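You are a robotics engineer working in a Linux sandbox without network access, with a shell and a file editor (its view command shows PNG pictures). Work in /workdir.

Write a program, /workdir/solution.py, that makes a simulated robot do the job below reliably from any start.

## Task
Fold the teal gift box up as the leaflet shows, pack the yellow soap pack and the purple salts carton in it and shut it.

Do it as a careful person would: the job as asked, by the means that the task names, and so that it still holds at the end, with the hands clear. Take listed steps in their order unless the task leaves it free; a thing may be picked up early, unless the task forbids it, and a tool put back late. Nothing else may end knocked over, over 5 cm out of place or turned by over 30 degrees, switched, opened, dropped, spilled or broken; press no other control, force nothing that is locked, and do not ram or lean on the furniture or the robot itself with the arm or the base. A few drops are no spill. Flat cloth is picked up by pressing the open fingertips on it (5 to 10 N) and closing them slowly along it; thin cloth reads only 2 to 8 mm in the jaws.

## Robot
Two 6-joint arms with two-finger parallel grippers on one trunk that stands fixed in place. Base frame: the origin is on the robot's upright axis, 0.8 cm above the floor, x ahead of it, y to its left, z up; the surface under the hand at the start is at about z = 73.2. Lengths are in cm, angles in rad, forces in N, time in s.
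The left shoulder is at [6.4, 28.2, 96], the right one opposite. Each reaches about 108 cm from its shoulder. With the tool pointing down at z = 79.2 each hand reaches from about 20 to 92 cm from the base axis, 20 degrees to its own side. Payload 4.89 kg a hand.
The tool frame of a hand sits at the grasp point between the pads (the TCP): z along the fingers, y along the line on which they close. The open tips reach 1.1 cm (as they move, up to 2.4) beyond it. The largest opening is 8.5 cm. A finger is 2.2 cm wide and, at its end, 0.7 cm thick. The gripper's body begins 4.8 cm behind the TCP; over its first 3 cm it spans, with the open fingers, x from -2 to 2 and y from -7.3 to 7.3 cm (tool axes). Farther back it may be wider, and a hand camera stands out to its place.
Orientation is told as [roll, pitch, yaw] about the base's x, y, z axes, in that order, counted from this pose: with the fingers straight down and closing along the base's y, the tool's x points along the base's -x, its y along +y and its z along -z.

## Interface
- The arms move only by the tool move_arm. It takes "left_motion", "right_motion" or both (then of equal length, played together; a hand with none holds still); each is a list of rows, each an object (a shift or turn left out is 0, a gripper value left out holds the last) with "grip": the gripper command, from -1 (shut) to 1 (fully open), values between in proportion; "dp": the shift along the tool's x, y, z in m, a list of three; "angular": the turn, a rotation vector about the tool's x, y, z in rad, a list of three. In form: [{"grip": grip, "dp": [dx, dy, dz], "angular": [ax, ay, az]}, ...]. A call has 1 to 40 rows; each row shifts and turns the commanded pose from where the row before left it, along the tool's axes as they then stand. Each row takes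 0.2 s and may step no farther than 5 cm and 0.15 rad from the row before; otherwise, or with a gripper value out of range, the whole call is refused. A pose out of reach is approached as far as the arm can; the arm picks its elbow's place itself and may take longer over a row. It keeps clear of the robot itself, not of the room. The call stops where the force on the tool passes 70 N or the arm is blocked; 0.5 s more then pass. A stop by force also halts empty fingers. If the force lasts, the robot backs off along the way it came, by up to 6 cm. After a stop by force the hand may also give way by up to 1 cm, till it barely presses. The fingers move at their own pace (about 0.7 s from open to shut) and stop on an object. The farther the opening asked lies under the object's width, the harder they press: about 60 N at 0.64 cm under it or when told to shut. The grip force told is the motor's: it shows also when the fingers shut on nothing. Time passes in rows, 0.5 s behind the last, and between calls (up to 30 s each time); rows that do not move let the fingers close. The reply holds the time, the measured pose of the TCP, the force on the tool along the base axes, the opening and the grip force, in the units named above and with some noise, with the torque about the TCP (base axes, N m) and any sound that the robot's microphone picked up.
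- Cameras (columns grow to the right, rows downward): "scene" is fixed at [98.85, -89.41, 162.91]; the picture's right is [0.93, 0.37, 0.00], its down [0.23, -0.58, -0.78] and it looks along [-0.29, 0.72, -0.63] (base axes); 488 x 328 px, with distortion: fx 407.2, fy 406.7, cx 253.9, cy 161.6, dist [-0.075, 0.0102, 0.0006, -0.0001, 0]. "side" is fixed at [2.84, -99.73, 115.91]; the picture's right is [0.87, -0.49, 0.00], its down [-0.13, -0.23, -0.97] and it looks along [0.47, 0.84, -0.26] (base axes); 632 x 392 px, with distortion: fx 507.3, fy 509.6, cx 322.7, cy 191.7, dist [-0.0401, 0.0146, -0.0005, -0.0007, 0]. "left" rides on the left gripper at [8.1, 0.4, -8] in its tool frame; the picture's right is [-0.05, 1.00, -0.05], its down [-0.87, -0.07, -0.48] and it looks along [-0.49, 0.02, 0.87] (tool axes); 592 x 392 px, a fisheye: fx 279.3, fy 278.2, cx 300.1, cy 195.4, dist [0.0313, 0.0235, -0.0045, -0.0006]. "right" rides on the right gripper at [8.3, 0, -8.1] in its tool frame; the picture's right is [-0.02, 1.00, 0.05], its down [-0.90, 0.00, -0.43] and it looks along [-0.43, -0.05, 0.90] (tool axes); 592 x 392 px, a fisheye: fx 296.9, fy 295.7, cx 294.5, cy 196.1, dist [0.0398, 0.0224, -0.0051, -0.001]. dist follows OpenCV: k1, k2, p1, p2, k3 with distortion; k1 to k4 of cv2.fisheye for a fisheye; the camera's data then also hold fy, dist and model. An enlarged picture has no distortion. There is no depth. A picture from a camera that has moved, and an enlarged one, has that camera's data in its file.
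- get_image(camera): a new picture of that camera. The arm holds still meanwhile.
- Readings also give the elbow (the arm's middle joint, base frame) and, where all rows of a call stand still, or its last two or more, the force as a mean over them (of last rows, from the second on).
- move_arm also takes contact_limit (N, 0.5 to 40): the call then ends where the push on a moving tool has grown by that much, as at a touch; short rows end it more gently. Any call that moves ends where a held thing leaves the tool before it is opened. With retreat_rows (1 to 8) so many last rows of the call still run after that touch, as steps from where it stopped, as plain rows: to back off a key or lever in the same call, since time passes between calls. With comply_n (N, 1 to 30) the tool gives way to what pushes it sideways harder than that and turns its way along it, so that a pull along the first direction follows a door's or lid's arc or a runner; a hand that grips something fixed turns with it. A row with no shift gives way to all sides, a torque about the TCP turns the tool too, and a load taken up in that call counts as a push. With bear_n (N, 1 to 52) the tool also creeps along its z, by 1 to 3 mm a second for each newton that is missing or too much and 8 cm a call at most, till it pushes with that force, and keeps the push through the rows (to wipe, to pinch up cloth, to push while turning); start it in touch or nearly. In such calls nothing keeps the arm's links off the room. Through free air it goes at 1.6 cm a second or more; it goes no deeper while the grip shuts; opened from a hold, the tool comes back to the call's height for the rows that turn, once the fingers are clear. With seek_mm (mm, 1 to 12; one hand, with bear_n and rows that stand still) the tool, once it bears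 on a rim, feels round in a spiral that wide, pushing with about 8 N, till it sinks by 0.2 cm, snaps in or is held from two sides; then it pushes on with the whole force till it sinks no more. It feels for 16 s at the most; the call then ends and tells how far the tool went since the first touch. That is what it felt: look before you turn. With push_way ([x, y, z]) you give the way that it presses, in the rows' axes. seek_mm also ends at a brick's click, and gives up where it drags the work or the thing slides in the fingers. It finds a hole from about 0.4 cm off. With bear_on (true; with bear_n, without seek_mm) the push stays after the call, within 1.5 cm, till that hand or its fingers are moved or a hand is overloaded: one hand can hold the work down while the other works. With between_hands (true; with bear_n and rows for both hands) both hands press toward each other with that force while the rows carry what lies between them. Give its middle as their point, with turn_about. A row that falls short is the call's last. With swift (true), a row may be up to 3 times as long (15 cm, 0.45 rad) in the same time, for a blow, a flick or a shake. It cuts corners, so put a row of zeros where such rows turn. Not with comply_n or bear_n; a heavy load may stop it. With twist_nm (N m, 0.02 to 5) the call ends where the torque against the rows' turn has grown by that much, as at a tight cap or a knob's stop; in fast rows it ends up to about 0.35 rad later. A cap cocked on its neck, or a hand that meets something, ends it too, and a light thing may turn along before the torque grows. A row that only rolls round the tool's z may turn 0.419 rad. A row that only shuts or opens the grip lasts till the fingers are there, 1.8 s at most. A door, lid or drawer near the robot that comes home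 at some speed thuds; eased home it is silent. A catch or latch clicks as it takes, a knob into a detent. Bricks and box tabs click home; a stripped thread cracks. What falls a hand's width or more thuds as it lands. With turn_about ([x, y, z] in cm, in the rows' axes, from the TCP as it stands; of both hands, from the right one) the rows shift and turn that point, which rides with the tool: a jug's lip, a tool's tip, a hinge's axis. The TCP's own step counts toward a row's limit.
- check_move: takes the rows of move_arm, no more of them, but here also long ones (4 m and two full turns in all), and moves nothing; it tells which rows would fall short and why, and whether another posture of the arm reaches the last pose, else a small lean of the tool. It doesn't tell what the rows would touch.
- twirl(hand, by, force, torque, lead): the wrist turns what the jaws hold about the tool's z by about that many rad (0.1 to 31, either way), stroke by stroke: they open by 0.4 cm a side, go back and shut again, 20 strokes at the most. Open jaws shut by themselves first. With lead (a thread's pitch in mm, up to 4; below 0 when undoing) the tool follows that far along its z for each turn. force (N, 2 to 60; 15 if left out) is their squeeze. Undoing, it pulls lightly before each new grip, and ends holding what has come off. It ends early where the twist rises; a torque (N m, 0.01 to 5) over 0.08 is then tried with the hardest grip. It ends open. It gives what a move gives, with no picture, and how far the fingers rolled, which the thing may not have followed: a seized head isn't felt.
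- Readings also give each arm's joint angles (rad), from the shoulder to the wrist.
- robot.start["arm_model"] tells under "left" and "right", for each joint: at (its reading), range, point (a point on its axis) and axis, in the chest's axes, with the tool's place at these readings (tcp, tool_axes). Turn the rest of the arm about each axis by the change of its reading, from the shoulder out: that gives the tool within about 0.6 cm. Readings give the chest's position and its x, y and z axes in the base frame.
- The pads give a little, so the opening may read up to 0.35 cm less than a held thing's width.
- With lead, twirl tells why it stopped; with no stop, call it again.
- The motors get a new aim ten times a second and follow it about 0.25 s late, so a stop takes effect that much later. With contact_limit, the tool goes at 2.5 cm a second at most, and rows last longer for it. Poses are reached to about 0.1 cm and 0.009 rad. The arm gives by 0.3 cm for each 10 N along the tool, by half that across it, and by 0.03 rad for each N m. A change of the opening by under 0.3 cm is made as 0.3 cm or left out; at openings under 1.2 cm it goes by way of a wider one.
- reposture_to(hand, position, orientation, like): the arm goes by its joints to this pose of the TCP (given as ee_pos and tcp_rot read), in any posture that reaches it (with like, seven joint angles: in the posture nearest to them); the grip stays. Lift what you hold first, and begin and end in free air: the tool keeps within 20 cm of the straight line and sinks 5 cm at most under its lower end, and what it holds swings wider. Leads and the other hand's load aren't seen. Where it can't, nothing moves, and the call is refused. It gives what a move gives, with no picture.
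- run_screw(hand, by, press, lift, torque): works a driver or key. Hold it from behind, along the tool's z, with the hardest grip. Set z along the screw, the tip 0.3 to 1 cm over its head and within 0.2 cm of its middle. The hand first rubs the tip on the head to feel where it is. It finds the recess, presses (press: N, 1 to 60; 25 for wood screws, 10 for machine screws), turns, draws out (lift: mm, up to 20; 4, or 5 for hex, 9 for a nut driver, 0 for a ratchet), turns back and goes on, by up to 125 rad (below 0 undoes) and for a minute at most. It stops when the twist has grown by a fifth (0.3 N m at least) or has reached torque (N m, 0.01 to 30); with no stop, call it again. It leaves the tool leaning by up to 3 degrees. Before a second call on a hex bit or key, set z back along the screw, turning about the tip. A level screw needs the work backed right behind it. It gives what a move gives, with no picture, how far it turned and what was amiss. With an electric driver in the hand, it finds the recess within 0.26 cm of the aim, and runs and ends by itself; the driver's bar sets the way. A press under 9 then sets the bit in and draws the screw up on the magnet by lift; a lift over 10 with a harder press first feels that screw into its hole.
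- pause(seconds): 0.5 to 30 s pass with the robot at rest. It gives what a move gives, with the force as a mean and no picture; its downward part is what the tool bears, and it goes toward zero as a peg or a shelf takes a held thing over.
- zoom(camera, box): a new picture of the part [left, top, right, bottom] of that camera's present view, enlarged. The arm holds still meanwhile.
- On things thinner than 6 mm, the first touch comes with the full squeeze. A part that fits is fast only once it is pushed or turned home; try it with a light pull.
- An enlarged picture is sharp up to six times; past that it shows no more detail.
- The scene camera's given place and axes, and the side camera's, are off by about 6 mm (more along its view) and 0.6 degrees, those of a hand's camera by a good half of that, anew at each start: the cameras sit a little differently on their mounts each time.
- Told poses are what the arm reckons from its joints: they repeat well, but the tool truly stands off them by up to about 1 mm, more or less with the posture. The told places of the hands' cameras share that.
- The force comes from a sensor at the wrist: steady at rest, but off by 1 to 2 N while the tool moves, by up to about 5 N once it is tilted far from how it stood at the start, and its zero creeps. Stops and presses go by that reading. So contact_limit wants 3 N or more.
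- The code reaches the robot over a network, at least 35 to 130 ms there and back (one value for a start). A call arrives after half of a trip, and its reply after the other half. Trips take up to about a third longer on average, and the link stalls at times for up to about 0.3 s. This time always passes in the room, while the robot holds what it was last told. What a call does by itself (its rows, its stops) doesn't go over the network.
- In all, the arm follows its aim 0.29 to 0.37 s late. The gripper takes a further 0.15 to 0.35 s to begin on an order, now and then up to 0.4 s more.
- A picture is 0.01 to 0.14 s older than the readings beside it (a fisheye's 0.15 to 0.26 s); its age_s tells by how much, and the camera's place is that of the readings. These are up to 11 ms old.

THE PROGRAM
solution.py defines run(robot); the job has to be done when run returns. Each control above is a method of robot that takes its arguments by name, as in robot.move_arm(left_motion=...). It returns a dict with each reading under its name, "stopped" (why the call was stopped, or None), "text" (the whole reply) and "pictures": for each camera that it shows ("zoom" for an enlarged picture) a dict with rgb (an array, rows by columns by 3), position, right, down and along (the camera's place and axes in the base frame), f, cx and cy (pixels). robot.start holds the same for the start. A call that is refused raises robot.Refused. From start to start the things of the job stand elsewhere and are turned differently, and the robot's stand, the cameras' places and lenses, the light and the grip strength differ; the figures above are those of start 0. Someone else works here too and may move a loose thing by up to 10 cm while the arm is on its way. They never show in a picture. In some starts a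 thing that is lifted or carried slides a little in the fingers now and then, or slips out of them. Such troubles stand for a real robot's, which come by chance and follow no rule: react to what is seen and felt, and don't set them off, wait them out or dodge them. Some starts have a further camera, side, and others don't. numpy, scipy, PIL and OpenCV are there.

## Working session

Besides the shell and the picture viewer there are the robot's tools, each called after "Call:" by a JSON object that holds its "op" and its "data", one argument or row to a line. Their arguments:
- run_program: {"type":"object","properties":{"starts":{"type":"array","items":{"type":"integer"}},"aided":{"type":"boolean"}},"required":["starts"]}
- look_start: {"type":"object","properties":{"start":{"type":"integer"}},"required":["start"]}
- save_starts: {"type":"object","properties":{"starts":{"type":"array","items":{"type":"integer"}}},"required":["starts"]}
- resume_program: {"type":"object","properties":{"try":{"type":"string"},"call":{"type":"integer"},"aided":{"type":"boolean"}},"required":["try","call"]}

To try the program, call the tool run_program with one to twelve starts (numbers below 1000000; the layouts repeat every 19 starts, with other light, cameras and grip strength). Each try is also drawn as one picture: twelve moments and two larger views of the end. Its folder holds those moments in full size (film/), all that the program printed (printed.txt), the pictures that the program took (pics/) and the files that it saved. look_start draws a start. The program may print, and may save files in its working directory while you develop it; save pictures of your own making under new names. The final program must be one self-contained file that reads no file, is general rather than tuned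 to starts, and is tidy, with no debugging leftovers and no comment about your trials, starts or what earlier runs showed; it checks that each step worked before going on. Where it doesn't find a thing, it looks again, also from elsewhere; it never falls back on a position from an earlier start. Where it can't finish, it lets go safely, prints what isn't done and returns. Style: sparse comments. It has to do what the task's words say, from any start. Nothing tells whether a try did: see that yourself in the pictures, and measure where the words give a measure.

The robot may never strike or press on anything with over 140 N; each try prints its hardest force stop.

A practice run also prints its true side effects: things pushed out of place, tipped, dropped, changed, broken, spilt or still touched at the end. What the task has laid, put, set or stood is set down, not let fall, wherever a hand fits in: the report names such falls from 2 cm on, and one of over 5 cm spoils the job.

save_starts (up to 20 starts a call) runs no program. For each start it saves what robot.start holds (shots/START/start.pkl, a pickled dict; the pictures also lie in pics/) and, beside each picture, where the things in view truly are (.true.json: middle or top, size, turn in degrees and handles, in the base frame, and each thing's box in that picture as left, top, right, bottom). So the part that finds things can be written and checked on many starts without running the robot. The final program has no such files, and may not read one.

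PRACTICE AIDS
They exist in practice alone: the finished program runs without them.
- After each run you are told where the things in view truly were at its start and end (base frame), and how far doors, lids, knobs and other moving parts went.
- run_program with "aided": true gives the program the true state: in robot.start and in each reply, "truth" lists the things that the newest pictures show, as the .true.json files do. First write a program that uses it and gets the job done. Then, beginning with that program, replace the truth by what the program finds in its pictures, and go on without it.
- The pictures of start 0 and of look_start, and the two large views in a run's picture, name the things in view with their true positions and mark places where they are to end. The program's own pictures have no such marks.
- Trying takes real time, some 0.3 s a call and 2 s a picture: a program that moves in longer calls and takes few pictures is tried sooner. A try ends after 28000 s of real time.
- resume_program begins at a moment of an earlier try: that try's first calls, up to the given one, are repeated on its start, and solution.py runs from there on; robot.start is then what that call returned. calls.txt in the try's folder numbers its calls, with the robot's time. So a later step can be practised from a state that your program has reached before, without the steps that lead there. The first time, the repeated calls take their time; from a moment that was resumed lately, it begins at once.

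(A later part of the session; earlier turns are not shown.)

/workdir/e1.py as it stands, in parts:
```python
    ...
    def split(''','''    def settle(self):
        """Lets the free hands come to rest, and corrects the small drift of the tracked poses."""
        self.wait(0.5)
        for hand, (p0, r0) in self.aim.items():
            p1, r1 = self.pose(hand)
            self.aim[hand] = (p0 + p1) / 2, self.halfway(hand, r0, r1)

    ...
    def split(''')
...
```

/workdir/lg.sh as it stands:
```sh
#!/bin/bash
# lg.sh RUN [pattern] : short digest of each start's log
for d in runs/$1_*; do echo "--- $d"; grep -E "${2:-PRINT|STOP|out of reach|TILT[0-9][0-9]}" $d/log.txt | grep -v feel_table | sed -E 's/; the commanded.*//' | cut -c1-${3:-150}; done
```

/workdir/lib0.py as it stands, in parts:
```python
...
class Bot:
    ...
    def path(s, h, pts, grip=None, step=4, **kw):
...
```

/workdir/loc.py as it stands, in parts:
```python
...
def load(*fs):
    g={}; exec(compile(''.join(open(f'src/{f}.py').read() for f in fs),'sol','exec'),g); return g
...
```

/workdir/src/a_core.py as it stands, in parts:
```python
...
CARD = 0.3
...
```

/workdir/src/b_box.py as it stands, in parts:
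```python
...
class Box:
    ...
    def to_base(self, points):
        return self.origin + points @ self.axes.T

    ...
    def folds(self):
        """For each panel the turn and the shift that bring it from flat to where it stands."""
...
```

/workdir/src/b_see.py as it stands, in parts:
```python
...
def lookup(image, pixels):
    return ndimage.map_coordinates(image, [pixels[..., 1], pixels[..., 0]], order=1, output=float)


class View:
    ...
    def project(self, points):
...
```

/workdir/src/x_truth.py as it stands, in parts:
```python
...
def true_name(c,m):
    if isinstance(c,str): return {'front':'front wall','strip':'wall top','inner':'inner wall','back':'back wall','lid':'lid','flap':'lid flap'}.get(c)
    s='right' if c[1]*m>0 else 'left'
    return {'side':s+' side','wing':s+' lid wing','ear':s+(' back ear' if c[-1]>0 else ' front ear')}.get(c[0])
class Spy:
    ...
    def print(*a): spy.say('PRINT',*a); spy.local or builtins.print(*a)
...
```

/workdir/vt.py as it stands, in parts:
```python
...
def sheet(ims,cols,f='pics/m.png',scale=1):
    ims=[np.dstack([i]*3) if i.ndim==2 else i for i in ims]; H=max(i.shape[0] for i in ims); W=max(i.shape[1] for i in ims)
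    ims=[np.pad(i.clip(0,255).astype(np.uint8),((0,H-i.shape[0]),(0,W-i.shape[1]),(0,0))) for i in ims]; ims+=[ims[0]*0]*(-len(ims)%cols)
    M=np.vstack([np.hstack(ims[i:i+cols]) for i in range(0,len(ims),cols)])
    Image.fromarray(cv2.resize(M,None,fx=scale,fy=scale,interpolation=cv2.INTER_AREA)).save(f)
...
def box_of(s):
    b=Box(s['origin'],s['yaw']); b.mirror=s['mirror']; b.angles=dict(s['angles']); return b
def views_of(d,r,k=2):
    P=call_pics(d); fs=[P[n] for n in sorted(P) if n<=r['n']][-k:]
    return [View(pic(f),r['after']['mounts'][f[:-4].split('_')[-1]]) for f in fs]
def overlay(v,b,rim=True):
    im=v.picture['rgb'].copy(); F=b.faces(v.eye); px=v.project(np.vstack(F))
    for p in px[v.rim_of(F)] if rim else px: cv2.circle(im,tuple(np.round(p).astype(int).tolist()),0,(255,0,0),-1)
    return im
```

Call:
{"op": "run_program", "data": {
  "starts": [19,6,29,1,3,4],
  "aided": true
}}

```text
start 19: the program ran to its end; ended at 837 s after 328 calls; force stops 0; side effects: none; picture: runs/041_start19/film.png
truly, at the start (base frame, cm): teal gift box middle [67.9, 8.7, 73.4], turned 107.0 degrees; yellow soap pack middle [70.0, -27.1, 74.2], turned -119.0 degrees; teal gift box inside top [67.7, 8.7, 73.5], turned 107.0 degrees; purple salts carton middle [58.9, 42.5, 74.2], turned -157.0 degrees; teal gift box left lid wing middle [51.0, -5.7, 73.4], turned to 0.0 degrees (shut 90.0, open 0.0); teal gift box left back ear middle [61.0, -3.7, 73.4], turned to 0.0 degrees (shut 90.0, open 0.0); teal gift box lid middle [48.7, 2.7, 73.4], turned to 0.0 degrees (shut 90.0, open 0.0); teal gift box back wall middle [58.0, 5.6, 73.4], turned to -0.0 degrees (shut 90.0, open 0.0); teal gift box lid flap middle [39.8, -0.1, 73.4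], turned to 0.0 degrees (shut 90.0, open 0.0); teal gift box left side middle [70.8, -0.6, 73.4], turned to -0.0 degrees (shut 90.0, open 0.0); teal gift box right lid wing middle [45.8, 10.9, 73.4], turned to 0.0 degrees (shut 90.0, open 0.0); teal gift box right side middle [64.9, 18.1, 73.4], turned to -0.0 degrees (shut 90.0, open 0.0); teal gift box right back ear middle [55.2, 15.0, 73.4], turned to 0.0 degrees (shut 90.0, open 0.0); teal gift box right front ear middle [74.7, 21.1, 73.4], turned to -0.0 degrees (shut 90.0, open 0.0); teal gift box left front ear middle [80.6, 2.4, 73.4], turned to -0.0 degrees (shut 90.0, open 0.0); teal gift box front wall middle [77.7, 11.8, 73.4], turned to -0.0 degrees (shut 90.0, open 0.0)
truly, at the end (base frame, cm): teal gift box middle [54.0, 29.2, 73.4], turned -176.0 degrees; yellow soap pack middle [53.5, 31.7, 74.5], turned -176.0 degrees; teal gift box inside top [54.0, 29.0, 73.5], turned -176.0 degrees; purple salts carton middle [54.2, 26.2, 74.5], turned -176.0 degrees; teal gift box lid flap middle [54.4, 23.8, 92.7], turned to 30.3 degrees (shut 90.0, open 0.0); teal gift box right lid wing middle [48.0, 21.8, 84.1], turned to 94.9 degrees (shut 90.0, open 0.0); teal gift box lid middle [54.7, 20.2, 84.4], turned to 55.2 degrees (shut 90.0, open 0.0); teal gift box wall top middle [53.5, 36.5, 78.7], turned to 87.3 degrees (shut 90.0, open 0.0); teal gift box right front ear middle [49.2, 36.2, 76.1], turned to 89.6 degrees (shut 90.0, open 0.0); teal gift box right side middle [46.9, 28.6, 76.0], turned to 89.1 degrees (shut 90.0, open 0.0); teal gift box inner wall middle [53.5, 36.1, 76.1], turned to 91.9 degrees (shut 90.0, open 0.0); teal gift box front wall middle [53.4, 36.8, 76.0], turned to 89.5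 degrees (shut 90.0, open 0.0); teal gift box right back ear middle [50.3, 21.4, 76.1], turned to 87.7 degrees (shut 90.0, open 0.0); teal gift box left lid wing middle [61.0, 22.7, 84.1], turned to 96.2 degrees (shut 90.0, open 0.0); teal gift box left front ear middle [57.7, 36.8, 76.1], turned to 89.6 degrees (shut 90.0, open 0.0); teal gift box back wall middle [54.7, 19.9, 75.4], turned to 51.2 degrees (shut 90.0, open 0.0)
truly, parts that move: teal gift box left lid wing turns from 90 (shut) to 0 (open) degrees: 0 at the start, 0 to 163.5 on the way, 96.2 at the end; teal gift box left back ear turns from 90 (shut) to 0 (open) degrees: 0 at the start, -72.3 to 149.5 on the way, 87.2 at the end; teal gift box lid turns from 90 (shut) to 0 (open) degrees: 0 at the start, -1.4 to 90.9 on the way, 55.2 at the end; teal gift box back wall turns from 90 (shut) to 0 (open) degrees: -0 at the start, -0.8 to 90.5 on the way, 51.2 at the end; teal gift box lid flap turns from 90 (shut) to 0 (open) degrees: 0 at the start, 0 to 96.7 on the way, 30.3 at the end; teal gift box left side turns from 90 (shut) to 0 (open) degrees: -0 at the start, -0 to 159 on the way, 89.2 at the end; teal gift box right lid wing turns from 90 (shut) to 0 (open) degrees: 0 at the start, 0 to 161.2 on the way, 94.9 at the end; teal gift box right side turns from 90 (shut) to 0 (open) degrees: -0 at the start, -0 to 157.9 on the way, 89.1 at the end
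Stopped: could not shut the lid. Not done: shut the lid.

start 6: the program ran to its end; ended at 589 s after 259 calls; force stops 0; side effects: none; picture: runs/041_start6/film.png
truly, at the start (base frame, cm): teal gift box middle [77.5, 10.1, 74.6], turned 84.0 degrees; yellow soap pack middle [68.5, 44.7, 75.4], turned -149.0 degrees; teal gift box inside top [77.3, 10.1, 74.7], turned 84.0 degrees; purple salts carton middle [82.3, -27.8, 75.4], turned 157.0 degrees; teal gift box right lid wing middle [58.0, 20.7, 74.6], turned to 0.0 degrees (shut 90.0, open 0.0); teal gift box right back ear middle [68.2, 20.8, 74.6], turned to 0.0 degrees (shut 90.0, open 0.0); teal gift box right side middle [78.4, 19.8, 74.6], turned to -0.0 degrees (shut 90.0, open 0.0); teal gift box lid middle [57.5, 12.0, 74.6], turned to 0.0 degrees (shut 90.0, open 0.0); teal gift box left back ear middle [66.3, 1.3, 74.6], turned to 0.0 degrees (shut 90.0, open 0.0); teal gift box back wall middle [67.2, 11.1, 74.6], turned to -0.0 degrees (shut 90.0, open 0.0); teal gift box left side middle [76.5, 0.3, 74.6], turned to -0.0 degrees (shut 90.0, open 0.0); teal gift box lid flap middle [48.2, 12.9, 74.6], turned to 0.0 degrees (shut 90.0, open 0.0); teal gift box left lid wing middle [56.3, 3.4, 74.6], turned to 0.0 degrees (shut 90.0, open 0.0); teal gift box left front ear middle [86.8, -0.7, 74.6], turned to -0.0 degrees (shut 90.0, open 0.0); teal gift box right front ear middle [88.6, 18.8, 74.6], turned to -0.0 degrees (shut 90.0, open 0.0); towel middle [93.7, 56.3, 77.0], its own corners [[95.2, 47.1, 74.7], [99.9, 56.4, 74.7], [97.7, 68.0, 74.7], [89.2, 48.0, 77.7]], 20% lying open
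truly, at the end (base frame, cm): teal gift box middle [65.9, 2.5, 74.6], turned -1.0 degrees; yellow soap pack middle [65.9, 0.1, 75.7], turned 179.0 degrees; teal gift box inside top [65.9, 2.6, 74.7], turned -1.0 degrees; purple salts carton middle [65.8, 5.6, 75.7], turned 180.0 degrees; teal gift box wall top middle [65.8, -4.9, 80.0], turned to 79.6 degrees (shut 90.0, open 0.0); teal gift box left front ear middle [61.6, -4.8, 77.3], turned to 89.6 degrees (shut 90.0, open 0.0); teal gift box left back ear middle [61.8, 9.9, 77.3], turned to 89.6 degrees (shut 90.0, open 0.0); teal gift box front wall middle [65.8, -5.2, 77.3], turned to 89.6 degrees (shut 90.0, open 0.0); teal gift box back wall middle [66.1, 10.1, 77.3], turned to 89.6 degrees (shut 90.0, open 0.0); teal gift box inner wall middle [65.8, -4.5, 77.4], turned to 99.5 degrees (shut 90.0, open 0.0); teal gift box left lid wing middle [59.4, 2.9, 77.5], turned to 95.2 degrees (shut 90.0, open 0.0); teal gift box lid flap middle [65.8, -4.1, 77.0], turned to 87.0 degrees (shut 90.0, open 0.0); teal gift box left side middle [58.8, 2.6, 77.3], turned to 89.6 degrees (shut 90.0, open 0.0); teal gift box lid middle [65.9, 3.0, 79.6], turned to 93.1 degrees (shut 90.0, open 0.0); teal gift box right front ear middle [70.1, -4.9, 77.3], turned to 89.6 degrees (shut 90.0, open 0.0); teal gift box right back ear middle [70.3, 9.7, 77.3], turned to 89.6 degrees (shut 90.0, open 0.0)
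truly, parts that move: teal gift box right lid wing turns from 90 (shut) to 0 (open) degrees: 0 at the start, 0 to 162.2 on the way, 96.2 at the end; teal gift box right back ear turns from 90 (shut) to 0 (open) degrees: 0 at the start, -72 to 149.2 on the way, 89.6 at the end; teal gift box right side turns from 90 (shut) to 0 (open) degrees: -0 at the start, -0 to 158.9 on the way, 89.6 at the end; teal gift box lid turns from 90 (shut) to 0 (open) degrees: 0 at the start, -0.2 to 93.1 on the way, 93.1 at the end; teal gift box left back ear turns from 90 (shut) to 0 (open) degrees: 0 at the start, -68 to 148.7 on the way, 89.6 at the end; teal gift box back wall turns from 90 (shut) to 0 (open) degrees: -0 at the start, -0.2 to 90.5 on the way, 89.6 at the end; teal gift box left side turns from 90 (shut) to 0 (open) degrees: -0 at the start, -0 to 157.7 on the way, 89.6 at the end; teal gift box lid flap turns from 90 (shut) to 0 (open) degrees: 0 at the start, 0 to 117 on the way, 87 at the end
The box is folded, packed and shut.

start 29: the program ran to its end; ended at 550 s after 259 calls; force stops 0; side effects: none; picture: runs/041_start29/film.png
truly, at the start (base frame, cm): teal gift box middle [49.2, 17.8, 73.6], turned 157.0 degrees; yellow soap pack middle [57.4, -26.8, 74.4], turned 168.0 degrees; teal gift box inside top [49.1, 17.6, 73.8], turned 157.0 degrees; purple salts carton middle [62.8, 39.1, 74.4], turned 98.0 degrees; teal gift box inner wall middle [55.5, 32.8, 73.6], turned to 0.0 degrees (shut 90.0, open 0.0); teal gift box wall top middle [54.3, 30.0, 73.6], turned to -0.0 degrees (shut 90.0, open 0.0); teal gift box right front ear middle [44.1, 31.0, 73.6], turned to -0.0 degrees (shut 90.0, open 0.0); teal gift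 box front wall middle [53.2, 27.3, 73.6], turned to -0.0 degrees (shut 90.0, open 0.0); teal gift box right side middle [40.1, 21.6, 73.6], turned to -0.0 degrees (shut 90.0, open 0.0); teal gift box left front ear middle [62.2, 23.4, 73.6], turned to -0.0 degrees (shut 90.0, open 0.0); teal gift box left lid wing middle [49.2, -4.5, 73.6], turned to 0.0 degrees (shut 90.0, open 0.0); teal gift box left side middle [58.2, 14.0, 73.6], turned to -0.0 degrees (shut 90.0, open 0.0); teal gift box lid flap middle [37.7, -9.3, 73.6], turned to 0.0 degrees (shut 90.0, open 0.0); teal gift box right back ear middle [36.1, 12.2, 73.6], turned to 0.0 degrees (shut 90.0, open 0.0); teal gift box lid middle [41.3, -0.8, 73.6], turned to 0.0 degrees (shut 90.0, open 0.0); teal gift box left back ear middle [54.2, 4.5, 73.6], turned to 0.0 degrees (shut 90.0, open 0.0)
truly, at the end (base frame, cm): teal gift box middle [52.0, 9.6, 73.6], turned -179.0 degrees; yellow soap pack middle [52.0, 12.3, 74.7], turned -179.0 degrees; teal gift box inside top [52.0, 9.4, 73.8], turned -179.0 degrees; purple salts carton middle [51.9, 7.0, 74.7], turned -179.0 degrees; teal gift box wall top middle [51.9, 17.0, 79.0], turned to 88.7 degrees (shut 90.0, open 0.0); teal gift box right back ear middle [47.9, 2.2, 76.3], turned to 89.5 degrees (shut 90.0, open 0.0); teal gift box right front ear middle [47.7, 16.9, 76.3], turned to 89.6 degrees (shut 90.0, open 0.0); teal gift box back wall middle [52.1, 1.9, 76.3], turned to 88.4 degrees (shut 90.0, open 0.0); teal gift box front wall middle [51.9, 17.3, 76.3], turned to 89.5 degrees (shut 90.0, open 0.0); teal gift box inner wall middle [51.9, 16.6, 76.3], turned to 90.6 degrees (shut 90.0, open 0.0); teal gift box right lid wing middle [45.5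, 9.1, 76.6], turned to 95.4 degrees (shut 90.0, open 0.0); teal gift box lid flap middle [51.9, 16.2, 76.1], turned to 85.6 degrees (shut 90.0, open 0.0); teal gift box right side middle [44.9, 9.5, 76.3], turned to 89.7 degrees (shut 90.0, open 0.0); teal gift box lid middle [52.0, 9.0, 78.6], turned to 94.2 degrees (shut 90.0, open 0.0); teal gift box left back ear middle [56.4, 2.3, 76.3], turned to 89.5 degrees (shut 90.0, open 0.0); teal gift box left front ear middle [56.1, 17.0, 76.3], turned to 89.6 degrees (shut 90.0, open 0.0)
truly, parts that move: teal gift box inner wall turns from 90 (shut) to 0 (open) degrees: 0 at the start, 0 to 130.7 on the way, 90.6 at the end; teal gift box wall top turns from 90 (shut) to 0 (open) degrees: -0 at the start, -0 to 90.1 on the way, 88.7 at the end; teal gift box right front ear turns from 90 (shut) to 0 (open) degrees: -0 at the start, -69.4 to 150.3 on the way, 89.6 at the end; teal gift box front wall turns from 90 (shut) to 0 (open) degrees: -0 at the start, -0 to 90.5 on the way, 89.5 at the end; teal gift box right side turns from 90 (shut) to 0 (open) degrees: -0 at the start, -0 to 158.1 on the way, 89.7 at the end; teal gift box left front ear turns from 90 (shut) to 0 (open) degrees: -0 at the start, -68.4 to 149.6 on the way, 89.6 at the end; teal gift box left lid wing turns from 90 (shut) to 0 (open) degrees: 0 at the start, 0 to 161.7 on the way, 95.9 at the end; teal gift box left side turns from 90 (shut) to 0 (open) degrees: -0 at the start, -0 to 157.8 on the way, 89.7 at the end
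The box is folded, packed and shut.

start 1: the program ran to its end; ended at 635 s after 290 calls; force stops 0; side effects: none; picture: runs/041_start1/film.png
truly, at the start (base frame, cm): teal gift box middle [71.7, -4.0, 73.6], turned 102.0 degrees; yellow soap pack middle [67.4, 37.2, 74.5], turned -146.0 degrees; teal gift box inside top [71.6, -4.1, 73.8], turned 102.0 degrees; purple salts carton middle [74.1, -34.7, 74.4], turned 69.0 degrees; teal gift box left side middle [73.7, -13.7, 73.6], turned to -0.0 degrees (shut 90.0, open 0.0); teal gift box left back ear middle [63.7, -15.7, 73.6], turned to 0.0 degrees (shut 90.0, open 0.0); teal gift box left front ear middle [83.7, -11.6, 73.6], turned to -0.0 degrees (shut 90.0, open 0.0); teal gift box left lid wing middle [53.4, -16.7, 73.6], turned to 0.0 degrees (shut 90.0, open 0.0); teal gift box back wall middle [61.6, -6.1, 73.6], turned to -0.0 degrees (shut 90.0, open 0.0); teal gift box front wall middle [81.8, -2.0, 73.6], turned to -0.0 degrees (shut 90.0, open 0.0); teal gift box lid middle [52.0, -8.1, 73.6], turned to 0.0 degrees (shut 90.0, open 0.0); teal gift box right side middle [69.7, 5.6, 73.6], turned to -0.0 degrees (shut 90.0, open 0.0); towel middle [86.9, 48.6, 76.0], its own corners [[87.9, 39.3, 73.8], [93.1, 48.3, 73.8], [91.6, 60.0, 73.8], [82.0, 40.5, 76.7]], 20% lying open; teal gift box right front ear middle [79.8, 7.6, 73.6], turned to -0.0 degrees (shut 90.0, open 0.0); yellow t-shirt middle [95.5, -41.3, 77.2], its own corners (two of the hem, then the upper outer ends) [[103.7, -40.0, 74.0], [96.7, -41.6, 74.0], [90.6, -31.2, 74.0], [101.7, -48.4, 74.0]], the middle of its top edge [86.9, -39.3, 74.1], 20% lying open; teal gift box wall top middle [84.8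, -1.3, 73.6], turned to -0.0 degrees (shut 90.0, open 0.0)
truly, at the end (base frame, cm): teal gift box middle [59.2, 8.2, 73.6], turned -178.0 degrees; yellow soap pack middle [58.9, 10.7, 74.8], turned -178.0 degrees; teal gift box inside top [59.2, 8.0, 73.8], turned -178.0 degrees; purple salts carton middle [59.1, 4.9, 74.7], turned 2.0 degrees; teal gift box wall top middle [58.9, 15.6, 78.9], turned to 91.8 degrees (shut 90.0, open 0.0); teal gift box right back ear middle [55.2, 0.7, 76.3], turned to 89.5 degrees (shut 90.0, open 0.0); teal gift box right front ear middle [54.7, 15.4, 76.3], turned to 89.6 degrees (shut 90.0, open 0.0); teal gift box back wall middle [59.4, 0.5, 76.3], turned to 87.8 degrees (shut 90.0, open 0.0); teal gift box right lid wing middle [52.7, 7.5, 76.6], turned to 95.3 degrees (shut 90.0, open 0.0); teal gift box front wall middle [58.9, 15.9, 76.3], turned to 89.5 degrees (shut 90.0, open 0.0); teal gift box inner wall middle [58.9, 15.2, 76.3], turned to 87.4 degrees (shut 90.0, open 0.0); teal gift box right side middle [52.0, 8.0, 76.3], turned to 89.7 degrees (shut 90.0, open 0.0); teal gift box lid middle [59.2, 7.5, 78.6], turned to 94.9 degrees (shut 90.0, open 0.0); teal gift box lid flap middle [58.9, 14.7, 76.1], turned to 84.9 degrees (shut 90.0, open 0.0); teal gift box left back ear middle [63.6, 1.0, 76.3], turned to 89.5 degrees (shut 90.0, open 0.0); teal gift box left front ear middle [63.1, 15.7, 76.3], turned to 89.6 degrees (shut 90.0, open 0.0)
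truly, parts that move: teal gift box left side turns from 90 (shut) to 0 (open) degrees: -0 at the start, -0 to 158.4 on the way, 89.7 at the end; teal gift box left back ear turns from 90 (shut) to 0 (open) degrees: 0 at the start, -70.3 to 148.5 on the way, 89.5 at the end; teal gift box left front ear turns from 90 (shut) to 0 (open) degrees: -0 at the start, -70.4 to 149 on the way, 89.6 at the end; teal gift box left lid wing turns from 90 (shut) to 0 (open) degrees: 0 at the start, 0 to 161.3 on the way, 94.3 at the end; teal gift box back wall turns from 90 (shut) to 0 (open) degrees: -0 at the start, -1.6 to 90.5 on the way, 87.8 at the end; teal gift box front wall turns from 90 (shut) to 0 (open) degrees: -0 at the start, -0 to 90.5 on the way, 89.5 at the end; teal gift box lid turns from 90 (shut) to 0 (open) degrees: 0 at the start, -0.5 to 94.9 on the way, 94.9 at the end; teal gift box right side turns from 90 (shut) to 0 (open) degrees: -0 at the start, -0 to 157.8 on the way, 89.7 at the end
fold a flap up: the finger slid off the edge
fold a flap up: the finger slid off the edge
The box is folded, packed and shut.

start 3: the program ran to its end; ended at 850 s after 370 calls; force stops 0; side effects: none; picture: runs/041_start3/film.png
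truly, at the start (base frame, cm): teal gift box middle [71.0, 6.4, 74.8], turned 103.0 degrees; yellow soap pack middle [70.8, 31.8, 75.6], turned -39.0 degrees; teal gift box inside top [70.8, 6.3, 75.0], turned 103.0 degrees; purple salts carton middle [66.6, -38.3, 75.6], turned -56.0 degrees; teal gift box right back ear middle [58.8, 13.6, 74.8], turned to 0.0 degrees (shut 90.0, open 0.0); teal gift box right side middle [68.8, 15.9, 74.8], turned to -0.0 degrees (shut 90.0, open 0.0); teal gift box right lid wing middle [49.1, 10.3, 74.8], turned to 0.0 degrees (shut 90.0, open 0.0); teal gift box back wall middle [60.9, 4.1, 74.8], turned to -0.0 degrees (shut 90.0, open 0.0); teal gift box right front ear middle [78.8, 18.2, 74.8], turned to -0.0 degrees (shut 90.0, open 0.0); teal gift box lid middle [51.3, 1.9, 74.8], turned to 0.0 degrees (shut 90.0, open 0.0); teal gift box front wall middle [81.0, 8.7, 74.8], turned to -0.0 degrees (shut 90.0, open 0.0); teal gift box wall top middle [83.9, 9.3, 74.8], turned to -0.0 degrees (shut 90.0, open 0.0); teal gift box left back ear middle [63.1, -5.5, 74.8], turned to 0.0 degrees (shut 90.0, open 0.0); teal gift box left side middle [73.1, -3.2, 74.8], turned to -0.0 degrees (shut 90.0, open 0.0); teal gift box inner wall middle [86.8, 10.0, 74.8], turned to 0.0 degrees (shut 90.0, open 0.0); teal gift box lid flap middle [42.2, -0.2, 74.8], turned to 0.0 degrees (shut 90.0, open 0.0)
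truly, at the end (base frame, cm): teal gift box middle [56.9, 27.7, 74.8], turned -175.0 degrees; yellow soap pack middle [56.7, 30.5, 75.9], turned 5.0 degrees; teal gift box inside top [56.9, 27.6, 75.0], turned -175.0 degrees; purple salts carton middle [57.1, 24.8, 75.9], turned 6.0 degrees; teal gift box lid flap middle [57.4, 22.4, 94.2], turned to 29.3 degrees (shut 90.0, open 0.0); teal gift box right lid wing middle [51.1, 20.3, 85.6], turned to 95.3 degrees (shut 90.0, open 0.0); teal gift box lid middle [57.7, 18.8, 85.8], turned to 55.3 degrees (shut 90.0, open 0.0); teal gift box wall top middle [56.3, 35.1, 80.1], turned to 89.2 degrees (shut 90.0, open 0.0); teal gift box right front ear middle [52.0, 34.7, 77.5], turned to 89.6 degrees (shut 90.0, open 0.0); teal gift box right side middle [49.8, 27.1, 77.5], turned to 89.2 degrees (shut 90.0, open 0.0); teal gift box inner wall middle [56.3, 34.7, 77.5], turned to 90.0 degrees (shut 90.0, open 0.0); teal gift box front wall middle [56.2, 35.4, 77.5], turned to 89.4 degrees (shut 90.0, open 0.0); teal gift box right back ear middle [53.4, 19.9, 77.5], turned to 86.9 degrees (shut 90.0, open 0.0); teal gift box left lid wing middle [64.0, 21.4, 85.6], turned to 94.9 degrees (shut 90.0, open 0.0); teal gift box back wall middle [57.8, 18.5, 76.9], turned to 51.2 degrees (shut 90.0, open 0.0); teal gift box left side middle [64.1, 28.4, 77.5], turned to 89.0 degrees (shut 90.0, open 0.0)
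truly, parts that move: teal gift box right back ear turns from 90 (shut) to 0 (open) degrees: 0 at the start, -71 to 148.8 on the way, 86.9 at the end; teal gift box right side turns from 90 (shut) to 0 (open) degrees: -0 at the start, -0 to 158.6 on the way, 89.2 at the end; teal gift box right lid wing turns from 90 (shut) to 0 (open) degrees: 0 at the start, 0 to 161.3 on the way, 95.3 at the end; teal gift box back wall turns from 90 (shut) to 0 (open) degrees: -0 at the start, -0 to 90.5 on the way, 51.2 at the end; teal gift box right front ear turns from 90 (shut) to 0 (open) degrees: -0 at the start, -71.1 to 151.8 on the way, 89.6 at the end; teal gift box lid turns from 90 (shut) to 0 (open) degrees: 0 at the start, -0.4 to 90.7 on the way, 55.3 at the end; teal gift box front wall turns from 90 (shut) to 0 (open) degrees: -0 at the start, -0 to 90.5 on the way, 89.4 at the end; teal gift box wall top turns from 90 (shut) to 0 (open) degrees: -0 at the start, -0 to 90.6 on the way, 89.2 at the end
pack the salts: the right hand was stopped (stopped in row 5 (right hand): the held thing left the tool; the commanded pose is now the measured one)
Stopped: could not shut the lid. Not done: shut the lid.

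start 4: the program ran to its end; ended at 605 s after 299 calls; force stops 0; side effects: none; picture: runs/041_start4/film.png
truly, at the start (base frame, cm): teal gift box middle [64.8, 5.5, 73.5], turned 156.0 degrees; yellow soap pack middle [65.4, 36.7, 74.3], turned 93.0 degrees; teal gift box inside top [64.8, 5.3, 73.7], turned 156.0 degrees; purple salts carton middle [62.3, -34.4, 74.3], turned -117.0 degrees; teal gift box left lid wing middle [64.6, -16.7, 73.5], turned to 0.0 degrees (shut 90.0, open 0.0); teal gift box lid middle [56.7, -12.9, 73.5], turned to 0.0 degrees (shut 90.0, open 0.0); teal gift box left back ear middle [69.7, -7.8, 73.5], turned to 0.0 degrees (shut 90.0, open 0.0); teal gift box lid flap middle [53.0, -21.5, 73.5], turned to 0.0 degrees (shut 90.0, open 0.0); teal gift box back wall middle [60.7, -4.0, 73.5], turned to -0.0 degrees (shut 90.0, open 0.0); teal gift box right lid wing middle [48.6, -9.7, 73.5], turned to 0.0 degrees (shut 90.0, open 0.0); teal gift box inner wall middle [71.4, 20.4, 73.5], turned to 0.0 degrees (shut 90.0, open 0.0); towel middle [90.7, 41.6, 75.9], its own corners [[90.3, 32.3, 73.7], [96.8, 40.4, 73.7], [97.0, 52.2, 73.7], [84.6, 34.4, 76.6]], 20% lying open; teal gift box wall top middle [70.2, 17.7, 73.5], turned to -0.0 degrees (shut 90.0, open 0.0); teal gift box left side middle [73.8, 1.5, 73.5], turned to -0.0 degrees (shut 90.0, open 0.0); teal gift box right front ear middle [60.0, 18.8, 73.5], turned to -0.0 degrees (shut 90.0, open 0.0); teal gift box right back ear middle [51.7, 0.1, 73.5], turned to 0.0 degrees (shut 90.0, open 0.0)
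truly, at the end (base frame, cm): teal gift box middle [58.9, 8.8, 73.5], turned 178.0 degrees; yellow soap pack middle [58.8, 11.6, 74.6], turned 178.0 degrees; teal gift box inside top [58.9, 8.6, 73.7], turned 178.0 degrees; purple salts carton middle [58.8, 6.0, 74.6], turned 179.0 degrees; teal gift box right front ear middle [49.3, 17.5, 76.2], turned to -67.5 degrees (shut 90.0, open 0.0); teal gift box wall top middle [59.1, 16.1, 78.8], turned to 89.6 degrees (shut 90.0, open 0.0); teal gift box right back ear middle [54.5, 2.0, 76.2], turned to 98.0 degrees (shut 90.0, open 0.0); teal gift box back wall middle [58.7, 1.1, 76.2], turned to 89.7 degrees (shut 90.0, open 0.0); teal gift box front wall middle [59.2, 16.4, 76.2], turned to 89.4 degrees (shut 90.0, open 0.0); teal gift box inner wall middle [59.1, 15.7, 76.2], turned to 89.6 degrees (shut 90.0, open 0.0); teal gift box right lid wing middle [52.4, 8.6, 76.5], turned to 95.8 degrees (shut 90.0, open 0.0); teal gift box lid flap middle [59.1, 15.4, 76.0], turned to 87.2 degrees (shut 90.0, open 0.0); teal gift box right side middle [51.8, 9.0, 76.2], turned to 89.9 degrees (shut 90.0, open 0.0); teal gift box lid middle [58.9, 8.2, 78.5], turned to 92.9 degrees (shut 90.0, open 0.0); teal gift box left back ear middle [63.0, 1.3, 76.2], turned to 89.6 degrees (shut 90.0, open 0.0); teal gift box left front ear middle [63.4, 16.0, 76.2], turned to 89.6 degrees (shut 90.0, open 0.0)
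truly, parts that move: teal gift box left lid wing turns from 90 (shut) to 0 (open) degrees: 0 at the start, 0 to 161.4 on the way, 95.8 at the end; teal gift box lid turns from 90 (shut) to 0 (open) degrees: 0 at the start, -1.6 to 92.9 on the way, 92.9 at the end; teal gift box left back ear turns from 90 (shut) to 0 (open) degrees: 0 at the start, -71.9 to 149.9 on the way, 89.6 at the end; teal gift box lid flap turns from 90 (shut) to 0 (open) degrees: 0 at the start, 0 to 116.5 on the way, 87.2 at the end; teal gift box back wall turns from 90 (shut) to 0 (open) degrees: -0 at the start, -1.4 to 90.5 on the way, 89.7 at the end; teal gift box right lid wing turns from 90 (shut) to 0 (open) degrees: 0 at the start, 0 to 161.5 on the way, 95.8 at the end; teal gift box inner wall turns from 90 (shut) to 0 (open) degrees: 0 at the start, 0 to 132.7 on the way, 89.6 at the end; teal gift box wall top turns from 90 (shut) to 0 (open) degrees: -0 at the start, -0 to 90.9 on the way, 89.6 at the end
pack the salts: the salts carton is not squarely in the jaws
The box is folded, packed and shut.
```

```bash
cd /workdir; ./lg.sh 041
```

```text
--- runs/041_start1
29 set_down t=42 soap=67.4,40.0,74.5,180 w=5.61/20 !! stopped in row 4 (left hand): the force on the tool changed by as much as was asked
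PRINT fold a flap up: the finger slid off the edge
PRINT fold a flap up: the finger slid off the edge
219 set_down t=491 soap=58.8,8.7,74.8,-178 w=5.61/21 !! stopped in row 4 (left hand): the force on the tool changed by as much as was asked
249 set_down t=542 soap=58.8,10.8,74.8,-178 salts=58.8,9.7,76.8,2 w=4.93/17 !! stopped in row 4 (right hand): the force on the tool changed by as much
PRINT The box is folded, packed and shut.
--- runs/041_start19
95 roll_in t=249 Rs=87 Rfe=90 T=47 I=118 w=1.43/4 !! stopped in row 14 (left hand): the held thing left the tool
198 set_down t=456 salts=54.9,10.9,76.5,-178 w=4.9/31 !! stopped in row 4 (left hand): the force on the tool changed by as much as was asked
PRINT Stopped: could not shut the lid. Not done: shut the lid.
--- runs/041_start29
28 set_down t=40 soap=57.6,-36.0,74.4,-180 w=5.11/19 !! stopped in row 4 (right hand): the force on the tool changed by as much as was asked
PRINT The box is folded, packed and shut.
--- runs/041_start3
28 set_down t=37 soap=70.1,39.5,75.6,0 w=5.56/18 !! stopped in row 4 (left hand): the force on the tool changed by as much as was asked
209 carry t=437 salts=66.7,-38.3,75.6,-57 w=4.48/0 !! stopped in row 5 (right hand): the held thing left the tool
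PRINT pack the salts: the right hand was stopped (stopped in row 5 (right hand): the held thing left the tool
PRINT Stopped: could not shut the lid. Not done: shut the lid.
--- runs/041_start4
28 set_down t=41 soap=65.4,39.9,74.4,-180 w=5.08/18 !! stopped in row 4 (left hand): the force on the tool changed by as much as was asked
48 set_down t=67 salts=61.8,-37.0,74.3,-179 w=4.72/18 !! stopped in row 4 (right hand): the force on the tool changed by as much as was asked
203 set_down t=430 Rs=81 box=58.7,8.5,-180 TILT1 soap=58.6,8.7,74.8,-180 w=5.08/18 !! stopped in row 4 (left hand): the force on the tool changed by a
PRINT pack the salts: the salts carton is not squarely in the jaws
257 set_down t=514 Rs=82 Rfe=-53 soap=58.6,11.3,74.7,180 TILT1 salts=58.7,9.9,76.7,-180 w=4.64/19 !! stopped in row 4 (right hand): the force on the t
PRINT The box is folded, packed and shut.
--- runs/041_start6
29 set_down t=41 soap=68.5,48.0,75.4,180 w=5.57/19 !! stopped in row 4 (left hand): the force on the tool changed by as much as was asked
187 set_down t=439 soap=65.8,2.4,75.8,179 w=5.57/19 !! stopped in row 4 (left hand): the force on the tool changed by as much as was asked
218 set_down t=492 salts=65.8,1.4,77.7,179 w=4.95/22 !! stopped in row 4 (right hand): the force on the tool changed by as much as was asked
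PRINT The box is folded, packed and shut.
```

```bash
cd /workdir
grep -E "ear|measure|raise_front|roll_in" runs/041_start4/log.txt | cut -c1-190 | sed -n 3,36p; grep -E "lift_edge|PRINT" runs/041_start1/log.txt | tail -12 | cut -c1-150
```

```text
  == measure 0.84 n=96 err [ 0.07 -0.11] -0.0 Ls=94/93 Lbe=-40/-40 Lfe=-40/-40 Rs=90/90 Rbe=-40/-38 Rfe=111/-38
101 bend_ear t=182 Rs=86 Rbe=147
102 bend_ear t=187 lF=-9,-0,35
103 bend_ear t=191 Rbe=86
105 bend_ear t=200 Ls=86 Lbe=150
106 bend_ear t=206 Lbe=149 lF=-7,-1,35
107 bend_ear t=210 Lbe=87
112 bend_ear t=223 Lfe=148
113 bend_ear t=228 rF=-6,-1,30
114 bend_ear t=232 Lfe=87 box=58.4,8.4,-180
  == measure 0.96 n=118 err [ 0.03 -0.11] 0.3 Ls=87/86 Lbe=90/87 Lfe=86/87 Rs=86/86 Rbe=89/86 Rfe=111/-38
126 raise_front t=261 Rs=84 Lfe=88 Rfe=-44 F=81 T=14 I=81
127 raise_front t=264 Lfe=89 T=13 I=82 lF=1,0,3 rF=-6,-2,32
128 raise_front t=267 Lfe=87 Rfe=-38 F=44 T=1 I=45 box=58.4,8.4,-179
130 roll_in t=274 Rs=83 Lfe=89 Rfe=-46 F=86 T=9 I=72 lF=-1,11,4 w=5.6/5
131 roll_in t=278 Ls=87 Rs=80 Lfe=90 Rfe=-48 F=90 T=14 I=133 B=1 box=58.5,8.4,-179 TILT1 lF=2,1,11 w=1.92/23
137 seat_tabs t=288 T=81 I=99 rF=-10,-10,38 !! heard: click, click
  == measure 0.93 n=145 err [ 0.12 -0.04] -0.1 F=90/89 Ls=89/89 Lbe=88/87 Rs=80/80 Rbe=87/86
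  == measure 0.95 n=159 err [0.09 0.04] 0.1 F=90/89 Ls=89/89 Lw=97/96 Lbe=86/87 Rs=81/80 Rbe=85/86
  == measure 0.93 n=173 err [0.01 0.13] 0.2 F=90/89 Ls=89/89 Lw=97/96 Lbe=85/87 Rs=81/80 Rw=97/96 Rbe=84/86
  == measure 0.95 n=187 err [0.04 0.17] 0.2 F=90/89 fl=46/51 Ls=89/89 Lw=97/96 Lbe=85/87 Rs=81/80 Rw=97/96 Rbe=84/86
  == measure 0.95 n=209 err [0.05 0.09] -0.1 F=90/89 fl=47/51 Ls=89/89 Lw=97/96 Lbe=85/87 Rs=82/81 Rw=97/96 Rbe=84/86
  == measure 0.93 n=216 err [0.05 0.11] -0.0 F=90/89 fl=46/51 Ls=89/89 Lw=96/96 Lbe=86/87 Rs=82/81 Rw=98/96 Rbe=86/86
  == measure 0.94 n=233 err [0.05 0.11] 0.0 F=90/89 fl=46/51 Ls=89/89 Lw=96/96 Lbe=86/87 Rs=83/81 Rw=98/96 Rbe=86/86
  == measure 0.95 n=271 err [0.03 0.15] 0.3 F=90/89 fl=46/51 Ls=89/89 Lw=96/96 Lbe=86/87 Rs=83/82 Rw=98/96 Rbe=86/86
165 lift_edge t=388 rF=-3,-0,10 w=2.05/0
166 lift_edge t=390 rF=-0,-14,2 w=2.0/0
167 lift_edge t=394 w=2.0/0
PRINT fold a flap up: the finger slid off the edge
179 lift_edge t=416 rF=-1,-0,10 w=2.0/0
180 lift_edge t=418 rF=-1,-16,2 w=2.0/0
181 lift_edge t=423 w=2.0/0
PRINT fold a flap up: the finger slid off the edge
193 lift_edge t=444 rF=0,0,6 w=2.0/0
194 lift_edge t=446 rF=-1,-16,3 w=2.0/0
195 lift_edge t=450 fl=51 rF=2,-10,9 w=2.05/1
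PRINT The box is folded, packed and shut.
```

```bash
cd /workdir && sed -n 30,80p vt.py; grep "== measure" runs/041_start4/log.txt | head -3
```

```text
    a=np.array(a)@[1,1j]; b=np.array(b)@[1,1j]; r=np.sum((b-b.mean())*np.conj(a-a.mean())); r/=abs(r); o=b.mean()-r*a.mean()
    return vec(o.real,o.imag,np.degrees(np.angle(r)))
def call_pics(d):
    ns=[int(l.split()[0]) for l in open(d+'/calls.txt') if 'get_image' in l or 'zoom' in l]
    return dict(zip(ns,[f for f in sorted(glob.glob(d+'/pics/*.png')) if '/000_' not in f]))
def box_of(s):
    b=Box(s['origin'],s['yaw']); b.mirror=s['mirror']; b.angles=dict(s['angles']); return b
def views_of(d,r,k=2):
    P=call_pics(d); fs=[P[n] for n in sorted(P) if n<=r['n']][-k:]
    return [View(pic(f),r['after']['mounts'][f[:-4].split('_')[-1]]) for f in fs]
def overlay(v,b,rim=True):
    im=v.picture['rgb'].copy(); F=b.faces(v.eye); px=v.project(np.vstack(F))
    for p in px[v.rim_of(F)] if rim else px: cv2.circle(im,tuple(np.round(p).astype(int).tolist()),0,(255,0,0),-1)
    return im
  == measure 0.97 n=70 err [-0.01 -0.08] 0.4 Rs=93/93 Rbe=-40/-38 Rfe=77/-38
  == measure 0.92 n=82 err [ 0.1 -0.1] -0.2 Rs=90/90 Rbe=-40/-38 Rfe=111/-38
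  == measure 0.84 n=96 err [ 0.07 -0.11] -0.0 Ls=94/93 Lbe=-40/-40 Lfe=-40/-40 Rs=90/90 Rbe=-40/-38 Rfe=111/-38
```

```bash
cd /workdir && cat > t2.py <<'E'
from vt import *
d='runs/041_start4'; R={r['n']:r for r in pickle.load(open(d+'/rec.pkl','rb'))}
ims=[]
r=R[96]; b=box_of(r['after']); V=views_of(d,r); b.angles['ear',-1,-1]=-38
for v in V: ims+=[overlay(v,b)]
for v in V: ims+=[(v.vote+1)*127]
sheet(ims,2,scale=0.8)
E
python3 t2.py
```

```text
(no output)
```

View /workdir/pics/m.png

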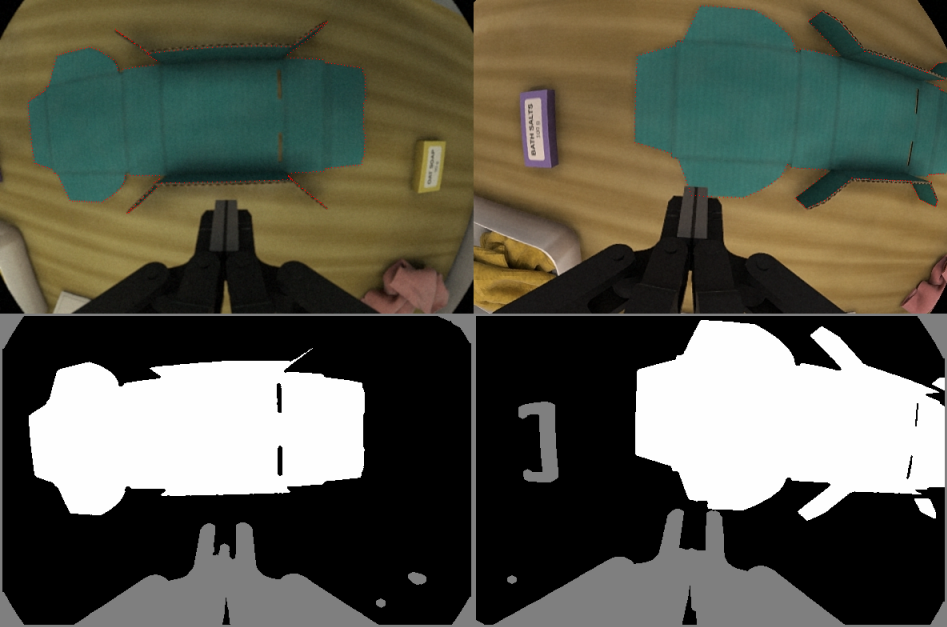

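```bash
cd /workdir && cat > t2.py <<'E'
from vt import *
exec(open('src/x_truth.py').read().split('class Spy')[0])
def lines(box,views,ear):
    _,su,sv=ear; o=[]
    strips = np.array([[(su * 12.33, sv * v, CARD / 2 + off) for v in np.linspace(8.3, 11.3, 16)] for off in (-0.45, 0, 0.45)])
    for a in range(11,116):
        box.angles[ear]=a; rot,shift=box.folds()[ear]; points=box.to_base(strips@rot.T+shift)
        teal=np.array([lookup(v.tealness,v.project(points)) for v in views]); fl=np.maximum(teal[:,::2]-teal[:,1:2],0)
        o.append((fl.min(1).mean()+.3*fl.mean(),a,fl.min(1).mean(1).round(2)))
    return max(o,key=lambda x:x[0])
for d in sorted(glob.glob('runs/03[4-7]_*')+glob.glob('runs/041_*')):
    if not os.path.exists(d+'/rec.pkl'): continue
    R=[r for r in pickle.load(open(d+'/rec.pkl','rb')) if r['tag'].startswith('measure') and ('ear',1,-1) in r['after']['loose']]
    for r in R[:2]:
        b=box_of(r['after']); V=views_of(d,r); s=''
        for ear in [('ear',su,sv) for sv in(1,-1) for su in(1,-1)]:
            sc,a,pv=lines(b,V,ear); s+=' | %4.0f %3d %.2f %s'%(r['truth'][true_name(ear,b.mirror)]['now'],a,sc,pv)
        print(d[5:].ljust(11),s)
E
python3 t2.py
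```

```text
034_start0   |  -37  13 0.04 [0.   0.05] |  -36  19 0.04 [0.   0.05] |  -37  98 0.19 [0.25 0.  ] |  -36  98 0.13 [0.2 0. ]
034_start0   |   86  88 0.40 [0.29 0.31] |   87  89 0.38 [0.26 0.3 ] |  -37  98 0.14 [0.2  0.01] |  -36  98 0.10 [0.15 0.  ]
034_start13  |  -36  13 0.06 [0.07 0.  ] |  -36  21 0.05 [0.05 0.  ] |  -36  99 0.16 [0.   0.24] |  -36  99 0.14 [0.01 0.2 ]
034_start13  |   88  89 0.52 [0.49 0.27] |   85  86 0.58 [0.52 0.33] |  -36  99 0.12 [0.   0.18] |  -36  99 0.12 [0.01 0.17]
035_start0   |  -40  11 0.05 [0.   0.05] |  -40  19 0.04 [0.   0.05] |  -40 109 0.07 [0.1 0. ] |  -40 110 0.11 [0.16 0.  ]
035_start0   |   86  89 0.41 [0.31 0.3 ] |   88  92 0.38 [0.28 0.27] |   87  86 0.22 [0.33 0.  ] |   88  86 0.22 [0.32 0.  ]
035_start12  |  -39  11 0.07 [0.   0.06] |  -35  18 0.04 [0.   0.06] |  -39 111 0.07 [0.09 0.  ] |  -35 112 0.10 [0.12 0.  ]
035_start12  |   87  89 0.55 [0.4  0.42] |   87  89 0.51 [0.31 0.44] |   89  88 0.26 [0.39 0.  ] |   88  86 0.24 [0.35 0.  ]
035_start13  |  -40  12 0.06 [0.05 0.  ] |  -39  19 0.05 [0.05 0.  ] |  -40 110 0.08 [0.   0.12] |  -39 112 0.11 [0.   0.15]
035_start13  |   86  87 0.52 [0.44 0.33] |   88  89 0.54 [0.46 0.34] |   88  88 0.28 [0.06 0.32] |   88  88 0.28 [0.06 0.32]
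037_start10  |    0  11 0.03 [0. 0.] |  -40  18 0.05 [0.   0.05] |    0  11 0.02 [0. 0.] |  -40 111 0.11 [0.15 0.  ]
037_start10  |  -40  11 0.05 [0.   0.05] |  -40  20 0.04 [0.   0.03] |  -41 110 0.08 [0.11 0.  ] |  -40 111 0.11 [0.16 0.  ]
037_start15  |  -40  11 0.06 [0.06 0.  ] |  -37  20 0.06 [0.05 0.  ] |  -40 115 0.08 [0.   0.12] |  -37 111 0.11 [0.01 0.15]
037_start15  |   89  92 0.51 [0.42 0.33] |   86  89 0.53 [0.46 0.32] |   89  87 0.36 [0.12 0.38] |   87  85 0.27 [0.07 0.3 ]
037_start19  |    0  11 0.03 [0. 0.] |  -37  20 0.05 [0.   0.04] |    0  11 0.03 [0. 0.] |  -37 111 0.11 [0.16 0.  ]
037_start19  |    0  11 0.03 [0. 0.] |  -37  20 0.05 [0.   0.05] |    0  11 0.03 [0. 0.] |  -37 111 0.11 [0.16 0.  ]
037_start2   |  -37  13 0.05 [0.06 0.  ] |  -39  19 0.05 [0.05 0.  ] |  -38 112 0.08 [0.   0.12] |  -39 114 0.10 [0.   0.13]
037_start2   |   87  88 0.53 [0.43 0.35] |   86  88 0.55 [0.44 0.37] |   87  88 0.33 [0.1  0.37] |   88  89 0.34 [0.11 0.37]
037_start6   |  -41  14 0.07 [0.05 0.  ] |  -35  18 0.06 [0.07 0.  ] |  -41 112 0.09 [0.   0.13] |  -35 112 0.10 [0.   0.15]
037_start6   |   86  88 0.57 [0.53 0.3 ] |   89  91 0.57 [0.52 0.32] |   87  87 0.28 [0.  0.4] |   88  89 0.26 [0.   0.35]
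041_start1   |  -39  11 0.04 [0.   0.04] |  -38  20 0.07 [0.   0.06] |  -39 112 0.08 [0.12 0.  ] |  -38 115 0.08 [0.11 0.  ]
041_start1   |   87  89 0.59 [0.41 0.44] |   87  90 0.57 [0.39 0.44] |   87  86 0.37 [0.44 0.08] |   88  87 0.40 [0.46 0.12]
041_start19  |  -40  11 0.06 [0.   0.06] |  -38  20 0.05 [0.   0.04] |  -40 115 0.10 [0.12 0.  ] |  -38 110 0.11 [0.15 0.  ]
041_start19  |   87  89 0.57 [0.42 0.42] |   88  90 0.52 [0.38 0.39] |   88  87 0.30 [0.45 0.  ] |   88  87 0.29 [0.42 0.  ]
041_start29  |  -37  15 0.06 [0.   0.06] |  -38  18 0.05 [0.   0.06] |  -37 110 0.09 [0.13 0.  ] |  -38 111 0.10 [0.14 0.  ]
041_start29  |   86  88 0.51 [0.34 0.42] |   88  90 0.50 [0.32 0.41] |   88  86 0.25 [0.32 0.03] |   88  87 0.29 [0.32 0.09]
041_start3   |  -40  12 0.06 [0.   0.06] |  -39  16 0.04 [0.   0.06] |  -40 110 0.08 [0.12 0.  ] |  -39 112 0.11 [0.15 0.  ]
041_start3   |   86  89 0.56 [0.4  0.43] |   87  89 0.51 [0.34 0.4 ] |  -40 112 0.11 [0.16 0.  ] |   89  86 0.24 [0.36 0.  ]
041_start4   |  -40  13 0.06 [0.   0.06] |  -38  19 0.04 [0.   0.05] |  -40 111 0.10 [0.14 0.  ] |  -38 111 0.13 [0.18 0.  ]
041_start4   |   87  90 0.62 [0.41 0.51] |   86  89 0.60 [0.38 0.5 ] |   87  86 0.35 [0.41 0.1 ] |  -38 111 0.12 [0.17 0.  ]
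041_start6   |  -40  15 0.07 [0.05 0.  ] |  -37  17 0.05 [0.06 0.  ] |  -40 112 0.08 [0.   0.12] |  -37 112 0.11 [0.   0.16]
041_start6   |   87  89 0.57 [0.51 0.33] |   87  89 0.56 [0.5 0.3] |   87  87 0.28 [0.  0.4] |   87  88 0.26 [0.   0.35]
```

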